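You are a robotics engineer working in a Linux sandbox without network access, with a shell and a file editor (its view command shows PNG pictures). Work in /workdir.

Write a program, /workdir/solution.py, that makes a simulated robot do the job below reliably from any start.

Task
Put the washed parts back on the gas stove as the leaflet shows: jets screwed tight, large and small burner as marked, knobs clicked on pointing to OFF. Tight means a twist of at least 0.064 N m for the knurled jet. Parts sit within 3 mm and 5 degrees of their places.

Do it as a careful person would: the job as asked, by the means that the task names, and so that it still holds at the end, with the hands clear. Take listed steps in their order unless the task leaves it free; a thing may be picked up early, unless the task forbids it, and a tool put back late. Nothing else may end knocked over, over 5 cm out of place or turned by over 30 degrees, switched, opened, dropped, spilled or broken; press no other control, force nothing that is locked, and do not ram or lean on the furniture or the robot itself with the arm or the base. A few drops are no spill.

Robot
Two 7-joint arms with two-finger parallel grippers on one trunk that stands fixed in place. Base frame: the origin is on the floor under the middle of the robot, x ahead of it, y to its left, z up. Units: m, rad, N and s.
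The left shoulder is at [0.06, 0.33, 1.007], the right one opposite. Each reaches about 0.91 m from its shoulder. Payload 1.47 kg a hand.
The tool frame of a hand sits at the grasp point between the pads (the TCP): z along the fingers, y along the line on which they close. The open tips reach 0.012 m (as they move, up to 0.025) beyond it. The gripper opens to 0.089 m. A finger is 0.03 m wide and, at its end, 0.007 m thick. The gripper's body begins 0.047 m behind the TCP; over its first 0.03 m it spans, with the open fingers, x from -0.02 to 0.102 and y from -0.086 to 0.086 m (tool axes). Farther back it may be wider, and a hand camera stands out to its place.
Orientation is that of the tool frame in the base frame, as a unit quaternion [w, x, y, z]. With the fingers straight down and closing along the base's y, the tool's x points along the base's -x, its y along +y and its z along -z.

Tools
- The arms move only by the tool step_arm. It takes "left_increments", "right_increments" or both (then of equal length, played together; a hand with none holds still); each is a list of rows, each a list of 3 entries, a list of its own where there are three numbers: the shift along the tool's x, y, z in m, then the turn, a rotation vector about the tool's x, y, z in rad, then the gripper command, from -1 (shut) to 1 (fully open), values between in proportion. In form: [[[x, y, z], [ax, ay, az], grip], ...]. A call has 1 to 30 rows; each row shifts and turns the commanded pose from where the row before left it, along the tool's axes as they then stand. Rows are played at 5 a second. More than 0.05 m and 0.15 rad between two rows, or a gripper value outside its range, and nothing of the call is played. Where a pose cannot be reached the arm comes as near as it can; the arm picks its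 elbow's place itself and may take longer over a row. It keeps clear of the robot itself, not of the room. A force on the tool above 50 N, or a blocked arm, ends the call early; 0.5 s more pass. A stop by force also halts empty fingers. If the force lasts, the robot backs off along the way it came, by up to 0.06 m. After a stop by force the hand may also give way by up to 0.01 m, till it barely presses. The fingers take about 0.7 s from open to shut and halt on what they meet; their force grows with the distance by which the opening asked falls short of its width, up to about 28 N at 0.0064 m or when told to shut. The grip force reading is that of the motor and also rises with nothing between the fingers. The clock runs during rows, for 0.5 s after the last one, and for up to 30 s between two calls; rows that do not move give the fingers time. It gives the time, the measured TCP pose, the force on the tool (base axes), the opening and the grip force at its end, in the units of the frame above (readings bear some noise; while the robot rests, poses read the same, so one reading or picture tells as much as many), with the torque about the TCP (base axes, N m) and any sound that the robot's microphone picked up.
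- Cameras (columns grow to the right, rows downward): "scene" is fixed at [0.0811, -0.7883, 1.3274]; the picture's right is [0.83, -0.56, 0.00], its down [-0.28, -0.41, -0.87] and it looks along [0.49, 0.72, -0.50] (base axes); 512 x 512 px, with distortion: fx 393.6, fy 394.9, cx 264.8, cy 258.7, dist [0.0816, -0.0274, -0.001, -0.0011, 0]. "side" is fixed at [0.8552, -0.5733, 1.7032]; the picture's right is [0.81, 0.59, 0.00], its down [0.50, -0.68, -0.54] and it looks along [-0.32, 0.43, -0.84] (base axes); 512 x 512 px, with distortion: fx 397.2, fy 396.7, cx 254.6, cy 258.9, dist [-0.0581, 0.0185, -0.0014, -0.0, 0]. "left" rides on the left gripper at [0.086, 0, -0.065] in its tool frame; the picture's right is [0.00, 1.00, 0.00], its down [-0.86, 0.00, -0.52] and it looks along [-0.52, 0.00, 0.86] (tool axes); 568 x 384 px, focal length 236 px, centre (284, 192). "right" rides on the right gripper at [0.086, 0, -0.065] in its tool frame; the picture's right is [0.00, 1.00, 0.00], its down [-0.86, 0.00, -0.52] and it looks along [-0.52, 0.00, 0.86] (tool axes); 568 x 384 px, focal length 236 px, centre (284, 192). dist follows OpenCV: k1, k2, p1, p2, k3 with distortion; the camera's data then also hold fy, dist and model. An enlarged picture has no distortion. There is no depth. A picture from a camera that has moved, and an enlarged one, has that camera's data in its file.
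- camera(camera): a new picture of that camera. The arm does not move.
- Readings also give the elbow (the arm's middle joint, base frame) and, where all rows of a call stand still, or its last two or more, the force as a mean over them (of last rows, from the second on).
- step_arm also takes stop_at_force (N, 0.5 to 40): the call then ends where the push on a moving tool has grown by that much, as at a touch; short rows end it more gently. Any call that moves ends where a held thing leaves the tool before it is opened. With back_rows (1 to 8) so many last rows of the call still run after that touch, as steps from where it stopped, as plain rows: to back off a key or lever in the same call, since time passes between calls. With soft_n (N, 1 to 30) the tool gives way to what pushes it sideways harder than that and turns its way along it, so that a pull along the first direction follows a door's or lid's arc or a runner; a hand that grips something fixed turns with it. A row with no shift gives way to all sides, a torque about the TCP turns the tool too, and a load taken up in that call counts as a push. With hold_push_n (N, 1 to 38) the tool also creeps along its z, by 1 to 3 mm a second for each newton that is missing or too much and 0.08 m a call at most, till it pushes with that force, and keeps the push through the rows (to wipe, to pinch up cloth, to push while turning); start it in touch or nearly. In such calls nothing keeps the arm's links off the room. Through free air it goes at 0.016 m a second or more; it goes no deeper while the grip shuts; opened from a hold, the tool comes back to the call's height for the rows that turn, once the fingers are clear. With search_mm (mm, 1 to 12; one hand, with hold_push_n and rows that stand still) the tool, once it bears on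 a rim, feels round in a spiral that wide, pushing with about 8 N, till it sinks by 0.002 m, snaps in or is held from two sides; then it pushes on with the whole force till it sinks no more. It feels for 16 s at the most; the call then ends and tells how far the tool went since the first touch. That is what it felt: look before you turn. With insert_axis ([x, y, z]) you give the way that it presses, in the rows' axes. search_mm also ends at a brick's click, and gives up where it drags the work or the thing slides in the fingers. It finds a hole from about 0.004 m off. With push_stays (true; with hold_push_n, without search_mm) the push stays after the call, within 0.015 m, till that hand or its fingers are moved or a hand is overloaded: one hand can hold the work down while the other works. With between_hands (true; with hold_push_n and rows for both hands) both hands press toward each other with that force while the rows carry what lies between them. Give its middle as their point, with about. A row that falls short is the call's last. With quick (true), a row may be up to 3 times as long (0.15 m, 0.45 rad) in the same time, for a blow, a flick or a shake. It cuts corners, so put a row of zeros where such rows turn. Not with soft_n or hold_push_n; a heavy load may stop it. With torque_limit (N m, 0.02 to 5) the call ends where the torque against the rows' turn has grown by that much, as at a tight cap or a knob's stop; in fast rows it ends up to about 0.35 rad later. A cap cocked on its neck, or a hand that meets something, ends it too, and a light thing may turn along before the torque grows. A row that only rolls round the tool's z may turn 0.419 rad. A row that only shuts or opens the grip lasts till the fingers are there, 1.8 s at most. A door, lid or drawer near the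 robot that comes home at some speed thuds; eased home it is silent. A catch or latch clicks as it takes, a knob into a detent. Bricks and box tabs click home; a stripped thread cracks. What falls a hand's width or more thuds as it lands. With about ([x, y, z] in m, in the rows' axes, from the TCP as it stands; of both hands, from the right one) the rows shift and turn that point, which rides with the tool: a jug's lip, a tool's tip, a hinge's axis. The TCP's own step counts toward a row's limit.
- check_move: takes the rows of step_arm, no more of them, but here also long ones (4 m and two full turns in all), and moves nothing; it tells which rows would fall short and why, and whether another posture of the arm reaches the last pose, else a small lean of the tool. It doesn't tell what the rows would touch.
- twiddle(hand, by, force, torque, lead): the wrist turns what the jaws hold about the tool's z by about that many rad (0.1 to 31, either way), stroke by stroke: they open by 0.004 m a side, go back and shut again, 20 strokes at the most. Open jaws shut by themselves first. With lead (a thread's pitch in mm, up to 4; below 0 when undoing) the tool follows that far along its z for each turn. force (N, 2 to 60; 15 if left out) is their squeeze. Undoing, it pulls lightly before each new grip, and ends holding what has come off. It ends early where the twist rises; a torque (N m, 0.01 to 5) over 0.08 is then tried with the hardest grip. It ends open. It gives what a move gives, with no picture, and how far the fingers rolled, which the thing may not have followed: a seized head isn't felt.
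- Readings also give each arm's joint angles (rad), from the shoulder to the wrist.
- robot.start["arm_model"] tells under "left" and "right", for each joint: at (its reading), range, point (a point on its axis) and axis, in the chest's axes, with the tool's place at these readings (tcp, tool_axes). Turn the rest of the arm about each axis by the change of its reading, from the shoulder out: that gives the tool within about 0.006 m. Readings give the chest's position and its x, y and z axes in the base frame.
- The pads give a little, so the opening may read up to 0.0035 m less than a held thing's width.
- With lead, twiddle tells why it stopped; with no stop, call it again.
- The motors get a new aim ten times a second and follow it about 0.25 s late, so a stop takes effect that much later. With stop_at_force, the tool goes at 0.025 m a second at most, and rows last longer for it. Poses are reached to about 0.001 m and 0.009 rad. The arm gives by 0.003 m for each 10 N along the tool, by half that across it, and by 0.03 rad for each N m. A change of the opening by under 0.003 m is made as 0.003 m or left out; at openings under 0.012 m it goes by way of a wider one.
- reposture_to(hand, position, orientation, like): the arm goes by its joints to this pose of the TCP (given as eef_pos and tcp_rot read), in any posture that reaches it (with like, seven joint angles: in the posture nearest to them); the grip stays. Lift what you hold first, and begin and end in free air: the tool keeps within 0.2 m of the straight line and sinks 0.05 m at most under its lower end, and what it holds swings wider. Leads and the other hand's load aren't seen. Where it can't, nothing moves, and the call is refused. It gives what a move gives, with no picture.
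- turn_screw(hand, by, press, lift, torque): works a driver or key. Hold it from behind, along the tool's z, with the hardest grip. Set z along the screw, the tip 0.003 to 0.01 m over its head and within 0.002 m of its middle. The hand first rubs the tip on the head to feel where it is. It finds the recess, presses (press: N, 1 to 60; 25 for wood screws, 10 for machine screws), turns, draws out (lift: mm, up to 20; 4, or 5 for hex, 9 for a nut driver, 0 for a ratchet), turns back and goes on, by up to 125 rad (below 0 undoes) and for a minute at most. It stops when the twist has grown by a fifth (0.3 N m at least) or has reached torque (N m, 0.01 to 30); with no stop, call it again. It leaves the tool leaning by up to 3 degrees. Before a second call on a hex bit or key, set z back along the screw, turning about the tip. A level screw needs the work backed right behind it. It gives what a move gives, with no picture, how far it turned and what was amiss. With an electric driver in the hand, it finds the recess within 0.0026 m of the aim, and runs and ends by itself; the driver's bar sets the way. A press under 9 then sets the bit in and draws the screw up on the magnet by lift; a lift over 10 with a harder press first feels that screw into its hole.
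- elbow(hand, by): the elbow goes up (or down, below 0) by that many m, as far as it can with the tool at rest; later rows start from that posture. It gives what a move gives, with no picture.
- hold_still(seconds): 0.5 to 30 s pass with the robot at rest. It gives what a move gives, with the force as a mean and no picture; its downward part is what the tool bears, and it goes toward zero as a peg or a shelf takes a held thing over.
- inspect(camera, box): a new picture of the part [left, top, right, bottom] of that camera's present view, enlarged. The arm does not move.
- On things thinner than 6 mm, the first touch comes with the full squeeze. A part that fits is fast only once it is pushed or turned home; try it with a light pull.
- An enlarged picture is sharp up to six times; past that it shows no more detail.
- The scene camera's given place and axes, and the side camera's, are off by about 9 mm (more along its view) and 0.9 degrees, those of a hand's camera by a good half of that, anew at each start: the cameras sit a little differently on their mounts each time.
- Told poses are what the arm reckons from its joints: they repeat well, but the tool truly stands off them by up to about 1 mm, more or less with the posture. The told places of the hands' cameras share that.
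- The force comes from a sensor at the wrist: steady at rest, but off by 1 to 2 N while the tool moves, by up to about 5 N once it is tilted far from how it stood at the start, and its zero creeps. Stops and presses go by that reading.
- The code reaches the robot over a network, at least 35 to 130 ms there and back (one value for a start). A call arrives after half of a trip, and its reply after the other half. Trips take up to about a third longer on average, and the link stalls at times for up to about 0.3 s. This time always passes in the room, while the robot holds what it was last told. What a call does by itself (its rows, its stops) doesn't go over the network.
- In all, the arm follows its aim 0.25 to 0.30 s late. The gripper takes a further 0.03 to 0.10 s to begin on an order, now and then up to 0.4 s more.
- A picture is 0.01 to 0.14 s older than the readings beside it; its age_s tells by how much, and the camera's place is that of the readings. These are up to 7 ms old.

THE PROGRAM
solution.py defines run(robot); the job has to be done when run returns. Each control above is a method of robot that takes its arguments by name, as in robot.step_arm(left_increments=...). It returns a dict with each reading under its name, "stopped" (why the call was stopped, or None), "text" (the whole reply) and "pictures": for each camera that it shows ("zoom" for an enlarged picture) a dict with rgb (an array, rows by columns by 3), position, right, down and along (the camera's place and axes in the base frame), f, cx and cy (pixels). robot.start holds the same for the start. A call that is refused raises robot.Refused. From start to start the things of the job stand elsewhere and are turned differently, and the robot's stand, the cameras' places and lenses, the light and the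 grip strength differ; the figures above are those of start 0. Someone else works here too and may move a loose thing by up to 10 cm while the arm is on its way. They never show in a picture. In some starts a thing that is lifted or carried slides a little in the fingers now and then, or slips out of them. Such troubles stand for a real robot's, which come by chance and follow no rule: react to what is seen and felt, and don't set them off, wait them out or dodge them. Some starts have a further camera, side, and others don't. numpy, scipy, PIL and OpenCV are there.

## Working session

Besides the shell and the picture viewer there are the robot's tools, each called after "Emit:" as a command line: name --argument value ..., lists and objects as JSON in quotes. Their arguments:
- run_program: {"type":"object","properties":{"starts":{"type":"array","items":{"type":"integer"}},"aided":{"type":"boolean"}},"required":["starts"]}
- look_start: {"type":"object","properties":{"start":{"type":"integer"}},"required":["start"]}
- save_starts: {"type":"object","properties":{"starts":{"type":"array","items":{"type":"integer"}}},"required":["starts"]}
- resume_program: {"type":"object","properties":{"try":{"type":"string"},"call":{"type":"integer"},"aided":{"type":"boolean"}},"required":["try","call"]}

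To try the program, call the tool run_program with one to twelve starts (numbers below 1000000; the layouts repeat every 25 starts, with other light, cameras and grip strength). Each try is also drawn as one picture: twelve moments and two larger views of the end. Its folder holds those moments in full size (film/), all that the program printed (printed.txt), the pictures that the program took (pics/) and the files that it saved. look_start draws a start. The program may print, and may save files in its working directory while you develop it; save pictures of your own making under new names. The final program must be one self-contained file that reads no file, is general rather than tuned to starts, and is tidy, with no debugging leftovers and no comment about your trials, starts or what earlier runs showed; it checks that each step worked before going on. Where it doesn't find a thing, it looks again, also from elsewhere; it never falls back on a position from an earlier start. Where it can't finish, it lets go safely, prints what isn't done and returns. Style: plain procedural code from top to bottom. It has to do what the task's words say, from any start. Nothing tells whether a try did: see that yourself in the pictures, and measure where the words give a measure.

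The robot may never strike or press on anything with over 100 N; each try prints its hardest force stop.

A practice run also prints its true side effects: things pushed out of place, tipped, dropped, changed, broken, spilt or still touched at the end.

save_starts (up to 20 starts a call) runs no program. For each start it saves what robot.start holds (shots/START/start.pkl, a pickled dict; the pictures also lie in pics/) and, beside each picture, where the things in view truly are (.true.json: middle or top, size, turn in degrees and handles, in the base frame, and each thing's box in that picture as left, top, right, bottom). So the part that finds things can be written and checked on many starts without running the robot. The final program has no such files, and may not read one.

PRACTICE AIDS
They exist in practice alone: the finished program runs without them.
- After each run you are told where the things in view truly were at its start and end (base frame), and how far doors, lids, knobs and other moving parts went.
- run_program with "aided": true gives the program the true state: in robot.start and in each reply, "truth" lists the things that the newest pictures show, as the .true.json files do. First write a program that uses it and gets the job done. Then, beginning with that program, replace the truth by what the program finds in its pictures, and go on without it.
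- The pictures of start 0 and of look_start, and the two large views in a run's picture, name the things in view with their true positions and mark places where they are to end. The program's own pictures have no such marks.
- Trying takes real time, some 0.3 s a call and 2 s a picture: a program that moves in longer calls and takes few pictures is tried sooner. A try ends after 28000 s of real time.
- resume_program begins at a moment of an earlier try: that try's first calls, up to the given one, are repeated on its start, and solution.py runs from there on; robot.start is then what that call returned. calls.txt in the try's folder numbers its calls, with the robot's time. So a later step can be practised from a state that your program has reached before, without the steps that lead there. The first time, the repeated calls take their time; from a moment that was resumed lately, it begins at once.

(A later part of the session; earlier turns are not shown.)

```bash
cd /workdir; cat p5_scene.py; cat p6_plan.py; cat dbg.py
```

```text
# ---------------------------------------------------------------- finding the stove and the parts

def fixture(scene, kind, place):
    stove = scene["stove"]
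    return dict(kind=kind, pos=placed(stove, place), rot=stove["rot"])


def in_stove_frame(scene, points):
    return (points - scene["stove"]["pos"]) @ scene["stove"]["rot"]


def set_stove(scene, left, right, place):
    """Set the stove's frame from where a left and a right fixture stand; place is the left one's in that frame."""
    across = unit((left - right) * [1, 1, 0])
    rot = np.c_[np.cross(across, UP), across, UP]
    scene["stove"] = dict(pos=(left + right) / 2 - rot[:, 0] * place[0], rot=rot)


def overview(hand, eye):
    """Take the camera to a place, looking straight down, and picture what the fingers leave free."""
    rot = tool_rot(0, LOOK_DOWN)
    move(hand, (within_reach(hand, eye - rot @ CAMERA_AT, rot), rot))
    return photograph(hand, eye + [0.07, 0, -0.35], 0.14)


def find_stove(scene, hand):
    """Find the stove by its two burner posts and the knob stems in front of them."""
    for x, y, z in ((0.6, -0.05, 0), (0.6, 0.1, 0), (0.5, -0.2, 0), (0.7, -0.1, 0), (0.6, -0.05, 0.08)):
        view = overview(hand, np.array([x, y, WORKTOP_GUESS + 0.38 + z]))
        for rise in (0, 0.02, -0.02, 0.04, -0.04):
            guess = resting("post", np.array([x + 0.07, y, WORKTOP_GUESS - TABLE + rise]), np.eye(3))
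            posts = [settle(post, [view], MM, [3 * MM] * 2 + [0] * 4) for post in sightings(guess, view, 0.3, 8)]
            for left, right in itertools.permutations(sorted(posts, key=lambda p: -p["score"])[:4], 2):
                if np.linalg.norm(left["pos"] - right["pos"] - np.subtract(*POSTS)) > 0.06:
                    continue
                if abs(apart(left["pos"], right["pos"]) - 2 * POSTS[0][1]) > 0.006:
                    continue
                set_stove(scene, left["pos"], right["pos"], POSTS[0])
                stems = [fixture(scene, "stem", place) for place in STEMS]
                stems = [refit(stem, [photograph(hand, middle(stem), 0.03)], 0.012, [4 * MM] * 3 + [0] * 3) for stem in stems]
                trace(hand, "stove", rise, scene["stove"]["pos"], left["score"], right["score"], [s["score"] for s in stems])
                if min(part["score"] for part in [left, right] + stems) > 0.3:
                    return
    raise Trouble("the stove was not found")


def calibrate(scene, hand):
    """Find how the hand's camera sits on its mount, and the stove's exact place, by viewing the stems from all round."""
    stems = [fixture(scene, "stem", place) for place in STEMS]
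    spots = np.array([middle(stem) for stem in stems])
    target = spots.mean(axis=0)
    seen = []

    def misfit(x):
        errors = [x[:3] / 0.02, x[3:6] / 0.04, (x[6:] - spots.ravel()) / 0.1]
        for view, k, pixel in seen:
            eye, axes = mounted(view["picture"], x[:6])
            point = x[6 + 3 * k:9 + 3 * k]
            error = project(dict(view, eye=eye, axes=axes), point) - pixel
            errors.append(error / view["f"] * np.linalg.norm(point - eye) / MM)
        return np.concatenate(errors)

    solution = np.r_[np.zeros(6), spots.ravel()]
    stations = [(0, 31, 0.3), (0, 0, 0.2), (-85, 0, 0.15), (-60, 35, 0.2), (60, 35, 0.2), (85, 0, 0.15), (0, 0, 0.14)]
    for count, (twist, tilt, distance) in enumerate(stations * 2, 1):
        rot = tool_rot(outward(hand, target) + twist, tilt)
        move(hand, (within_reach(hand, aimed(target, rot, distance), rot), rot))
        for k, stem in enumerate(stems):
            guess = dict(stem, pos=stem["pos"] + solution[6 + 3 * k:9 + 3 * k] - spots[k])
            view = photograph(hand, middle(guess), 0.025)
            found = refit(guess, [view], 0.02, [4 * MM] * 3 + [0] * 3)
            if found["score"] > 0.35:
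                seen.append((view, k, project(view, middle(found))))
        solution = least_squares(misfit, solution, x_scale=MM, loss="soft_l1", f_scale=0.3).x
        hand["mount"] = solution[:6]
        errors = np.abs(misfit(solution)[12:]).reshape(-1, 2).max(axis=1)
        if count >= len(stations) and (errors < 0.6).sum() >= 11:
            trace(hand, "mount", solution[:3] / MM, np.degrees(solution[3:6]), solution[6:], np.round(errors, 2))
            left, right = solution[6:].reshape(2, 3) - UP * MODELS["stem"]["height"] / 2
            return set_stove(scene, left, right, STEMS[0])
    raise Trouble("the %s camera could not be calibrated" % hand["name"])


def read_labels(scene, hand):
    """The burner sizes, left and right. SMALL ends in letters that are empty on top, and LARGE begins with them."""
    rot = tool_rot(0, LOOK_DOWN)
    above = placed(scene["stove"], np.mean(LABELS, axis=0)) + UP * 0.25
    move(hand, (above - rot @ CAMERA_AT, rot))
    marks = []
    for place in LABELS:
        view = photograph(hand, placed(scene["stove"], place), 0.035)
        x, y = np.meshgrid(np.arange(15, -15, -0.25), np.arange(35, -35, -0.25), indexing="ij")
        grey = np.nan_to_num(colours(view, placed(scene["stove"], place + np.dstack([x, y, 0 * x]) * MM)).mean(axis=2))
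        ink = cv2.morphologyEx(grey, cv2.MORPH_BLACKHAT, np.ones((15, 15)))
        ink = np.maximum(ink - 0.35 * np.percentile(ink, 99), 0)
        rows, cols = (np.searchsorted(np.cumsum(ink.sum(axis=k)), ink.sum() * np.array([0.01, 0.99])) for k in (1, 0))
        top = ink[rows[0]:(rows[0] + rows[1]) // 2, cols[0]:cols[1]].sum(axis=0)
        marks.append((top[-len(top) // 3:].sum() - top[:len(top) // 3].sum()) / (top.sum() + 1e-6))
    trace(hand, "labels", np.array(marks))
    if marks[0] * marks[1] >= 0:
        raise Trouble("the burners' labels could not be read")
    return ["large" if mark > 0 else "small" for mark in marks]


def park(hand):
    """Take the hand out of the way, high up on its own side."""
    hand["grip"] = 1.0
    high = np.r_[hand["pos"][:2], max(hand["pos"][2], WORKTOP_GUESS + 0.24)]
    home = np.array([0.42, 0.45 * hand["side"], WORKTOP_GUESS + 0.32])
    move(hand, (within_reach(hand, high, hand["rot"]), None), (home, tool_rot(0, 0)))


def take_turn(scene, hand):
    """Make room for this hand to work."""
    if scene["busy"] is not hand:
        park(scene["busy"])
        scene["busy"] = hand


def overlapping(a, b):
    """Whether two sightings lie too close together to be different parts."""
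    sizes = [MODELS[part["kind"]]["radius"] for part in (a, b)]
    if min(sizes) < 0.04 < max(sizes):
        return False
    return apart(middle(a), middle(b)) < 0.6 * sum(sizes)


def floor_at(scene, point):
    """The height of the stove's top, the mat or the table at a point."""
    x, y, _ = in_stove_frame(scene, point)
    tops = [top for x0, x1, y0, y1, top in SLABS if x0 < x < x1 and y0 < y < y1]
    return scene["stove"]["pos"][2] + max(tops + [TABLE])


def missing(scene, kind):
    return STOCK[kind] - sum(part["kind"] == kind for part in scene["parts"])


def look_over(scene, hand, eye, kinds, reach):
    """Picture the worktop from one place and add the missing parts that show within reach of the mat."""
    view = overview(hand, eye)
    fixtures = [fixture(scene, "post", place) for place in POSTS] + [fixture(scene, "stem", place) for place in STEMS]
    x0, x1, y0, y1, _ = SLABS[0]
    for kind in kinds:
        level = scene["stove"]["pos"][2] + MAT
        for spot in likely_spots(kind, view, np.r_[eye[:2] + [0.07, 0], level], 0.3, 4):
            spot = on_level(view, project(view, spot), floor_at(scene, spot))
            x, y, _ = in_stove_frame(scene, spot)
            guess = resting(kind, spot, np.eye(3))
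            if not (x0 - reach < x < x1 + reach and y0 - reach < y < y1 + reach) or not missing(scene, kind):
                continue
            if any(overlapping(guess, other) for other in scene["parts"] + fixtures):
                continue
            part = identify(kind, photograph(hand, middle(guess), MODELS[kind]["radius"] + 0.018), spot, 0.018)
            trace(hand, "seen", part)
            if part["score"] > SURE[family(kind)]:
                scene["parts"].append(dict(part, seated=False))


def survey(scene, kinds, near=None):
    """Look the mat over, ever more widely, till all parts of these kinds are known; near tells where to begin."""
    for reach, rows, columns, height in ((0.06, (-0.25, -0.09), (0.36, 0.12, -0.12, -0.36), 0.31),
                                         (0.16, (-0.33, -0.17, -0.02), (0.48, 0.24, 0.0, -0.24, -0.48), 0.26)):
        eyes = [placed(scene["stove"], (x, y, height)) for k, y in enumerate(columns) for x in rows[::(-1) ** k]]
        if near is not None:
            eyes.sort(key=lambda eye: apart(eye + [0.07, 0, 0], near))
        for eye in eyes:
            wanted = [kind for kind in kinds if missing(scene, kind)]
            if not wanted:
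                return
            hand = scene["hands"][int(in_stove_frame(scene, eye)[1] < -0.01)]
            take_turn(scene, hand)
            rise(scene, hand, eye[2] - 0.1)
            look_over(scene, hand, eye, wanted, reach)


# ---------------------------------------------------------------- planning grasps

def height_map(scene, margin, without=()):
    """The height of all known things on a grid over the worktop, each widened by the margin."""
    stove = scene["stove"]
    heights = np.full((600, 900), TABLE, np.float32)
    for x0, x1, y0, y1, top in SLABS:
        (i0, j0), (i1, j1) = cells(np.array([[x0, y0], [x1, y1]]))
        heights[i0:i1 + 1, j0:j1 + 1] = top
    (i0, j0), (_, j1) = cells(np.array([[LEAFLET[0], -LEAFLET[1]], LEAFLET]))
    heights[i0:, j0:j1] = np.minimum(TABLE + 4 * CELL * np.arange(len(heights) - i0), 0.3)[:, None]
    things = [fixture(scene, "post", place) for place in POSTS] + [fixture(scene, "stem", place) for place in STEMS]
    for part in things + [part for part in scene["parts"] if not any(part is other for other in without)]:
        points = in_stove_frame(scene, placed(part, MODELS[part["kind"]]["cloud"]))
        np.maximum.at(heights, tuple(cells(points).T), points[:, 2].astype(np.float32))
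    size = 2 * int(round(margin / CELL)) + 1
    return dict(stove=stove, heights=cv2.dilate(heights, cv2.getStructuringElement(cv2.MORPH_ELLIPSE, (size, size))))


def cells(points):
    return np.clip(np.rint(points[..., :2] / CELL) + [400, 450], 0, [599, 899]).astype(int)


def clearance(ground, cloud, pos, rot):
    """How far the lowest-lying of the points that ride with the tool is above the things under it."""
    points = in_stove_frame(ground, pos + cloud @ rot.T)
    return (points[:, 2] - ground["heights"][tuple(cells(points).T)]).min()


@functools.lru_cache(maxsize=None)
def hand_cloud(*openings):
    """Points on the gripper (tool frame) with its jaws at these openings."""
    points = [lattice((-0.02, -0.055, -0.047), (0.102, 0.055, -0.047), 0.01),
              lattice((0.102, -0.055, -0.077), (0.102, 0.055, -0.047), 0.015),
              lattice((-0.04, -0.045, -0.3), (-0.04, 0.045, -0.077), 0.012)]
    for opening, side in itertools.product(openings, (-1, 1)):
        for back in np.r_[0, 4, 8:70:6] * MM:
            thick = np.interp(back, [0, 0.004, 0.008, 0.03, 0.05, 0.06], [0.007, 0.008, 0.015, 0.018, 0.032, 0.047])
            z = tip_reach(opening) - back
            points.append(lattice((-0.015, side * opening / 2, z), (0.015, side * (opening / 2 + thick), z), 0.0075))
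    return np.vstack(points)


def width_of(kind):
    return GRIPS[family(kind)].get("width", 2 * MODELS[kind]["radius"] / MM) * MM


@functools.lru_cache(maxsize=None)
def grasps(kind):
    """The ways to hold a part as (cost, TCP position, tool rotation) in the part's frame."""
    grip = GRIPS[family(kind)]
    band = np.linspace(*grip["band"], 21)
    found = []
    for tilt, across, depth in itertools.product(grip["tilts"], (0, -5, 5, -9, 9), (1.8, 3, 4.3, 7)):
        rot = tool_rot(0, tilt)
        # The middle of the band lies `across` from the pads' middle line and `depth` from their tips.
        tip = UP * band.mean() - rot[:, 0] * across + rot[:, 2] * depth
        on_pad = (band[:, None] * UP - tip) @ rot
        cover = np.clip(np.minimum(14 - abs(on_pad[:, 0]), -on_pad[:, 2]) / 3, 0, 1).mean()
        if cover < 0.45 or (abs(tilt) < 60 and tip[2] - 15 * abs(rot[2, 0]) < grip["lowest"]):
            continue
        cost = 3 * (1 - cover) + (across / 14) ** 2 + depth / 60 + abs(rot[2, 0] * rot[2, 2]) / 2
        for (x, y), spin in itertools.product(grip.get("off", [(0, 0)]), (0, np.pi) if kind == "knob" else (0,)):
            pos = (tip + [x, -y, 0]) * MM - rot[:, 2] * tip_reach(width_of(kind))
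            found.append((cost, turn(UP * spin) @ pos, turn(UP * spin) @ rot))
    return found


def surroundings(scene, without):
    """Height maps for a roomy and a tight grasp, each with the jaws' gap to the part and its extra cost."""
    return [(height_map(scene, margin, without), gap, extra) for margin, gap, extra in ((0.006, 0.008, 0), (0.003, 0.005, 1))]


def best_pose(hand, part, grasp, around):
    """The easiest clear tool pose for a grasp of the part, of all that the part's symmetry allows."""
    copies = dict(knob=1, support=4).get(part["kind"], 24)
    rots = part["rot"]
    if copies == 24 and 10 < lean(rots) < 170:
        slope = np.cross(UP, rots[:, 2]) @ rots
        rots = rots @ turn(UP * np.arctan2(slope[1], slope[0]))
    rots = rots @ turn(np.outer(np.arange(copies) * 2 * np.pi / copies, UP))
    poss, rots = part["pos"] + rots @ grasp[1], rots @ grasp[2]
    usable = (rots[:, 2, 2] < 0.02) & (abs(rots[:, 2, 1]) < 0.7) & (rots[:, 2, 0] > -0.75)
    poss, rots = poss[usable], rots[usable]
    best = dict(cost=np.inf)
    if usable.any():
        costs = strain(hand, np.array([poss, poss + UP * (0.02 + part.get("entry", 0))]), rots).max(axis=0)
        costs += 4 * rots[:, 2, 1] ** 2
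        width = width_of(part["kind"])
        for (ground, gap, extra), k in itertools.product(around, np.argsort(costs)):
            if costs[k] + extra < best["cost"]:
                if clearance(ground, hand_cloud(width, min(width + 2 * gap, FULL_OPENING)), poss[k], rots[k]) > 0.9 * MM:
                    best = dict(cost=costs[k] + extra, hand=hand, pos=poss[k], rot=rots[k], gap=gap)
    return best


def stopovers(scene, part):
    """Free places on the stove's top at which the part could be set down and taken anew."""
    ground = height_map(scene, 0.008, [part])
    rots = [np.eye(3)]
    if part["kind"] == "knob":
        rots = [turn(UP * yaw) for yaw in np.radians([0, 90, -90])]
    if part["kind"] == "jet" and lean(part["rot"]) > 45:
        rots += [turn(UP * yaw) @ turn([0, np.pi / 2, 0]) for yaw in np.radians([90, -90])]
    for rot, (x, y) in itertools.product(rots, STOPOVERS):
        stop = resting(part["kind"], placed(scene["stove"], (x, y, 0)), scene["stove"]["rot"] @ rot)
        fits = MODELS[part["kind"]]["radius"] < min(x - SLABS[-1][0], SLABS[-1][3] - abs(y)) - 0.01
        if fits and clearance(ground, MODELS[part["kind"]]["cloud"], stop["pos"], stop["rot"]) > -MM:
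            yield stop


def plan_for(scene, part, seat):
    """The first move on the best route of a part to its seat: how to take it, and where to put it."""
    ways = list(itertools.product(grasps(part["kind"]), scene["hands"]))
    firmness = np.array([grasp[0] for grasp, _ in ways])

    def station(pose, around):
        holds = [best_pose(hand, pose, grasp, around) for grasp, hand in ways]
        return dict(pose=pose, holds=holds, costs=np.array([hold["cost"] for hold in holds]))

    def cost_of(route):
        return sum((firmness + a["costs"] + b["costs"]).min() + 1 for a, b in zip(route, route[1:]))

    around = surroundings(scene, [part])
    route = [station(part, around), station(seat, surroundings(scene, [part, seat["on"]]))]
    if cost_of(route) > 3.5:
        stops = [station(stop, around) for stop in stopovers(scene, part)]
        route = min(([route[0], *between, route[1]] for n in range(4) for between in itertools.permutations(stops, n)),
                    key=cost_of)
    if cost_of(route) == np.inf:
        raise Trouble("no way was found to take hold of the %s" % part["kind"])
    k = np.argmin(firmness + route[0]["costs"] + route[1]["costs"])
    plan = dict(route[0]["holds"][k], grasp=ways[k][0], end_rot=route[1]["holds"][k]["rot"], target=route[1]["pose"])
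    trace(plan["hand"], "plan", plan, cost_of(route), len(route))
    return plan


def seat_for(scene, kind, fixed):
    """Where a part belongs at a post or stem, with the piece that it goes on."""
    name, height, entry = SEATS[family(kind)]
    on = [part for part in scene["parts"] + [fixed]
          if family(part["kind"]) == name and part.get("seated", True) and apart(part["pos"], fixed["pos"]) < 0.01]
    if not on:
        raise Trouble("the %s that the %s goes on is not in place" % (name, kind))
    rot = fixed["rot"] @ turn(UP * np.pi / 4 * (kind == "support"))
    return dict(kind=kind, pos=np.r_[on[0]["pos"][:2], fixed["pos"][2] + height * MM], rot=rot, on=on[0], entry=entry * MM)

np.set_printoptions(precision=4, suppress=True, linewidth=250)
_KIND={'knurled jet':'jet','drip dish':'dish','gas knob':'knob','pan support':'support'}
def _kind(n): return _KIND.get(n) or n.replace('burner ','').replace('flame ','')
def _truth(hand):
    rb=hand["robot"]
    if 'truth' not in rb.start: return []
    T=[]
    for cam in ('side' if 'side' in rb.start['pictures'] else 'scene',):
        t=rb.camera(camera=cam).get('truth',[]);T+=t['things'] if isinstance(t,dict) else t
    return T
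def _tilt(r): return np.degrees(np.arctan2(r[2,0],-r[2,2]))
def _fmt(hand,x):
    if isinstance(x,dict) and 'kind' in x:
        s='%s[%s l%.1f y%.0f s%.2f]'%(x['kind'],np.round(x['pos'],4),lean(x['rot']),np.degrees(np.arctan2(x['rot'][1,0],x['rot'][0,0])),x.get('score',-1))
        return s
    if isinstance(x,dict) and 'end_rot' in x:
        return 'cost %.1f gap %.0f pick h%.0f t%.0f end h%.0f t%.0f -> %s'%(x['cost'],x['gap']*1e3,heading_of(x['rot']),_tilt(x['rot']),heading_of(x['end_rot']),_tilt(x['end_rot']),_fmt(hand,x['target']))
    if isinstance(x,(np.ndarray,float,list)):
        try: return str(np.round(x,4))
        except Exception: pass
    return str(x)
_LOG=open('log.txt','w',buffering=1)
def trace(hand, tag, *a):
    if tag == "play":
        r = hand["reply"]
        extra = [l[:160] for l in r['text'].split('\n') if not l.startswith(('left_', 'right_', 'chest', 'time_s', 'stopped')) and 'joints allow' not in l and 'stops so far' not in l]
        p=posture(hand,hand['at'],hand['axes'])
        s="  %6.1f %s n%d at %s h%.0f t%.0f err %s F %s T %s w %.1f q %s est %.3f %s %s %s %s" % (r["time_s"], hand["name"][0], a[0], hand["at"],heading_of(hand['axes']),_tilt(hand['axes']), np.round((hand["at"] - hand["pos"]) * 1e3, 1), hand["force"], hand["torque"], hand["opening"] * 1e3,np.degrees(hand['joints']).round().astype(int),p[0],np.round(p[1:]).astype(int), a[1] or "", (r["stopped"] or "")[:90], " | ".join(extra))
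    else:
        s="# %s %s "%(hand['name'][0],tag)+' '.join(_fmt(hand,x) for x in a)
        if tag.startswith('!'):
            T=[t for t in _truth(hand) if _kind(t['name'])==a[0]['kind']]
            if T:
                t=min(T,key=lambda t:np.linalg.norm(np.array(t['centre'])-middle(a[0])))
                s+='  TRUE err %s tilt %s yaw %s'%(np.round((middle(a[0])-t['centre'])*1e3,1),t['tilt'],t['yaw'])
    _LOG.write(s+'\n')
```

```bash
cd /workdir; cat ptest.py; cat exp.py; cat dv.py; cat tr.py; cat mont.py; ls runs; cat start0/pics/000_side.true.json 2>/dev/null | head -60
```

```text
import sys,time,pickle,tr
for f in 'p1_head p2_vision p3_motion p4_find p5_scene p6_plan'.split(): exec(open(f+'.py').read())
np.set_printoptions(precision=3,suppress=True,linewidth=200)
def trace(*a):
    global LAST;LAST=a
KIND={'knurled jet':'jet','drip dish':'dish','gas knob':'knob','pan support':'support'}
def kind(n): return KIND.get(n) or n.replace('burner ','').replace('flame ','')
def tilt_of(r): return np.degrees(np.arctan2(r[2,0],-r[2,2]))
def make_scene(n):
    s=pickle.load(open(f'shots/{n}/start.pkl','rb'))
    class R: start=s
    T=tr.truth(n);c=[t for t in T if 'stove' in t['name']][0]['centre']
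    scene=dict(hands=[make_hand(R,'left'),make_hand(R,'right')],stove=dict(pos=np.array([c[0]+0.03,c[1],0.808]),rot=np.eye(3)),parts=[])
    for t in T:
        k=kind(t['name'])
        if k not in STOCK: continue
        rot=turn(UP*np.radians(t['yaw']+(45 if k=='support' else 90 if k=='knob' else 0)))
        z=t['foot_top_z'][0]
        if t['tilt']==90: rot=turn(UP*np.radians(LY))@turn([0,np.pi/2,0]);z=0.74
        elif t['tilt']>2: rot=turn([0,np.radians(t['tilt'])*(-1 if t['centre'][0]<c[0] else 1),0])@rot;z=0.74
        scene['parts'].append(dict(resting(k,np.r_[t['centre'][:2],z],rot),seated=False))
    return scene
import os
LY=float(os.environ.get('LY',0));ONLY=os.environ.get('ONLY')
if __name__=='__main__':
  for n in map(int,sys.argv[1:]):
    scene=make_scene(n);print('---',n,scene['stove']['pos'])
    for name in('jet','dish','base','ring','cap','support','knob'):
        for size,post,stem in zip(('large','small'),POSTS,STEMS):
            k=name if name in STOCK else size+' '+name
            fixed=fixture(scene,*(('stem',stem) if name=='knob' else ('post',post)))
            seat=seat_for(scene,k,fixed)
            part=min((p for p in scene['parts'] if p['kind']==k and not p['seated']),key=lambda p:-np.sign(post[1])*p['pos'][1])
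            while 1:
                t0=time.time()
                try: p=plan_for(scene,part,seat)
                except Trouble as e: print('!!!!',e);part.update(pos=seat['pos'],rot=seat['rot'],seated=True);break
                if ONLY and name!=ONLY and p['target'] is seat: part.update(pos=seat['pos'],rot=seat['rot'],seated=True);break
                h=p['hand'];g=part['rot'].T@p['rot']
                print('%-10s %s cost %.1f gap %.0f t%4.0f | pick h%4.0f t%3.0f %s | place h%4.0f t%3.0f %s %.1fs'%(k,h['name'][0],LAST[3],p['gap']*1e3,np.degrees(np.arctan2(g[2,0],-g[2,2])),heading_of(p['rot']),tilt_of(p['rot']),np.round(posture(h,p['pos'],p['rot']),2),heading_of(p['end_rot']),tilt_of(p['end_rot']),'' if p['target'] is seat else 'STOP %s l%.0f'%(in_stove_frame(scene,p['target']['pos']),lean(p['target']['rot'])),time.time()-t0))
                part.update(pos=p['target']['pos'],rot=p['target']['rot'])
                if p['target'] is seat: part['seated']=True;break
def run(robot):
    L,R=make_hand(robot,'left'),make_hand(robot,'right')
    for h in(L,R): park(h)
    for h,P,hs in((R,[0.521,-0.212,0.90],(90,75,60,105,120)),(R,[0.524,-0.175,0.90],(90,)),(R,[0.624,-0.281,0.90],(90,)),(L,[0.524,0.155,0.90],(-90,-110)),(L,[0.524,0.05,0.90],(-90,-110))):
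        for hd in hs:
            try:
                move(h,(np.array(P)+[0,0,0.06],tool_rot(hd,0)));move(h,(np.array(P),tool_rot(hd,87)));move(h,(np.array(P)-[0,0,0.03],tool_rot(hd,87)));move(h,(np.array(P)+[0,0,0.06],tool_rot(hd,0)))
            except Trouble as e: print(e);park(h)
        park(h)
import pickle,cv2,numpy as np
def load(run):
    L,T=pickle.load(open(f'runs/{run}/data.pkl','rb'))
    for p in L: p['rgb']=cv2.imdecode(p['rgb'],1)
    return L,T
def sheet(ims,cols,scale=1.0,out='pics/m.png'):
    ims=[cv2.resize(i,None,fx=scale,fy=scale,interpolation=cv2.INTER_AREA if scale<1 else cv2.INTER_CUBIC) for i in ims]
    h=max(i.shape[0] for i in ims);w=max(i.shape[1] for i in ims)
    M=np.zeros((h*((len(ims)+cols-1)//cols),w*cols,3),np.uint8)
    for k,i in enumerate(ims): M[k//cols*h:k//cols*h+i.shape[0],k%cols*w:k%cols*w+i.shape[1]]=i
    cv2.imwrite(out,M[...,::-1])
import json,glob,sys,pickle
def truth(n):
    T={}
    for f in sorted(glob.glob(f'shots/{n}/pics/*.true.json')):
        for t in json.load(open(f))['things']:
            T[(t['name'],tuple(t['centre']))]=t
    return sorted(T.values(),key=lambda t:(t['name'],t['centre'][1]))
if __name__=='__main__':
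  for n in sys.argv[1:]:
    s=pickle.load(open(f'shots/{n}/start.pkl','rb'))
    print('---',n,list(s['pictures']),s['left_eef_pos'],s['right_eef_pos'],s['chest position'])
    for t in truth(n):
        print('  ',t['name'],t['centre'],t['size'],t['yaw'],t['tilt'],t['foot_top_z'],{k:v for k,v in t.items() if k not in('name','centre','size','yaw','tilt','foot_top_z','box')})
import sys
from PIL import Image
def mont(out,files,cols,scale=1):
    ims=[Image.open(f).convert('RGB') for f in files]
    ims=[i.resize((int(i.width*scale),int(i.height*scale)),Image.LANCZOS) for i in ims]
    w=max(i.width for i in ims);h=max(i.height for i in ims)
    rows=(len(ims)+cols-1)//cols
    M=Image.new('RGB',(w*cols,h*rows))
    for k,i in enumerate(ims): M.paste(i,(k%cols*w,k//cols*h))
    M.save(out)
if __name__=='__main__':
    mont(sys.argv[1],sys.argv[4:],int(sys.argv[2]),float(sys.argv[3]))
002_start1
003_start0
004_start11
005_start9
006_start9
007_start0
007_start1
007_start11
007_start3
007_start4
007_start8
008_start9
009_start9
010_start9
011_start9
012_start11
```

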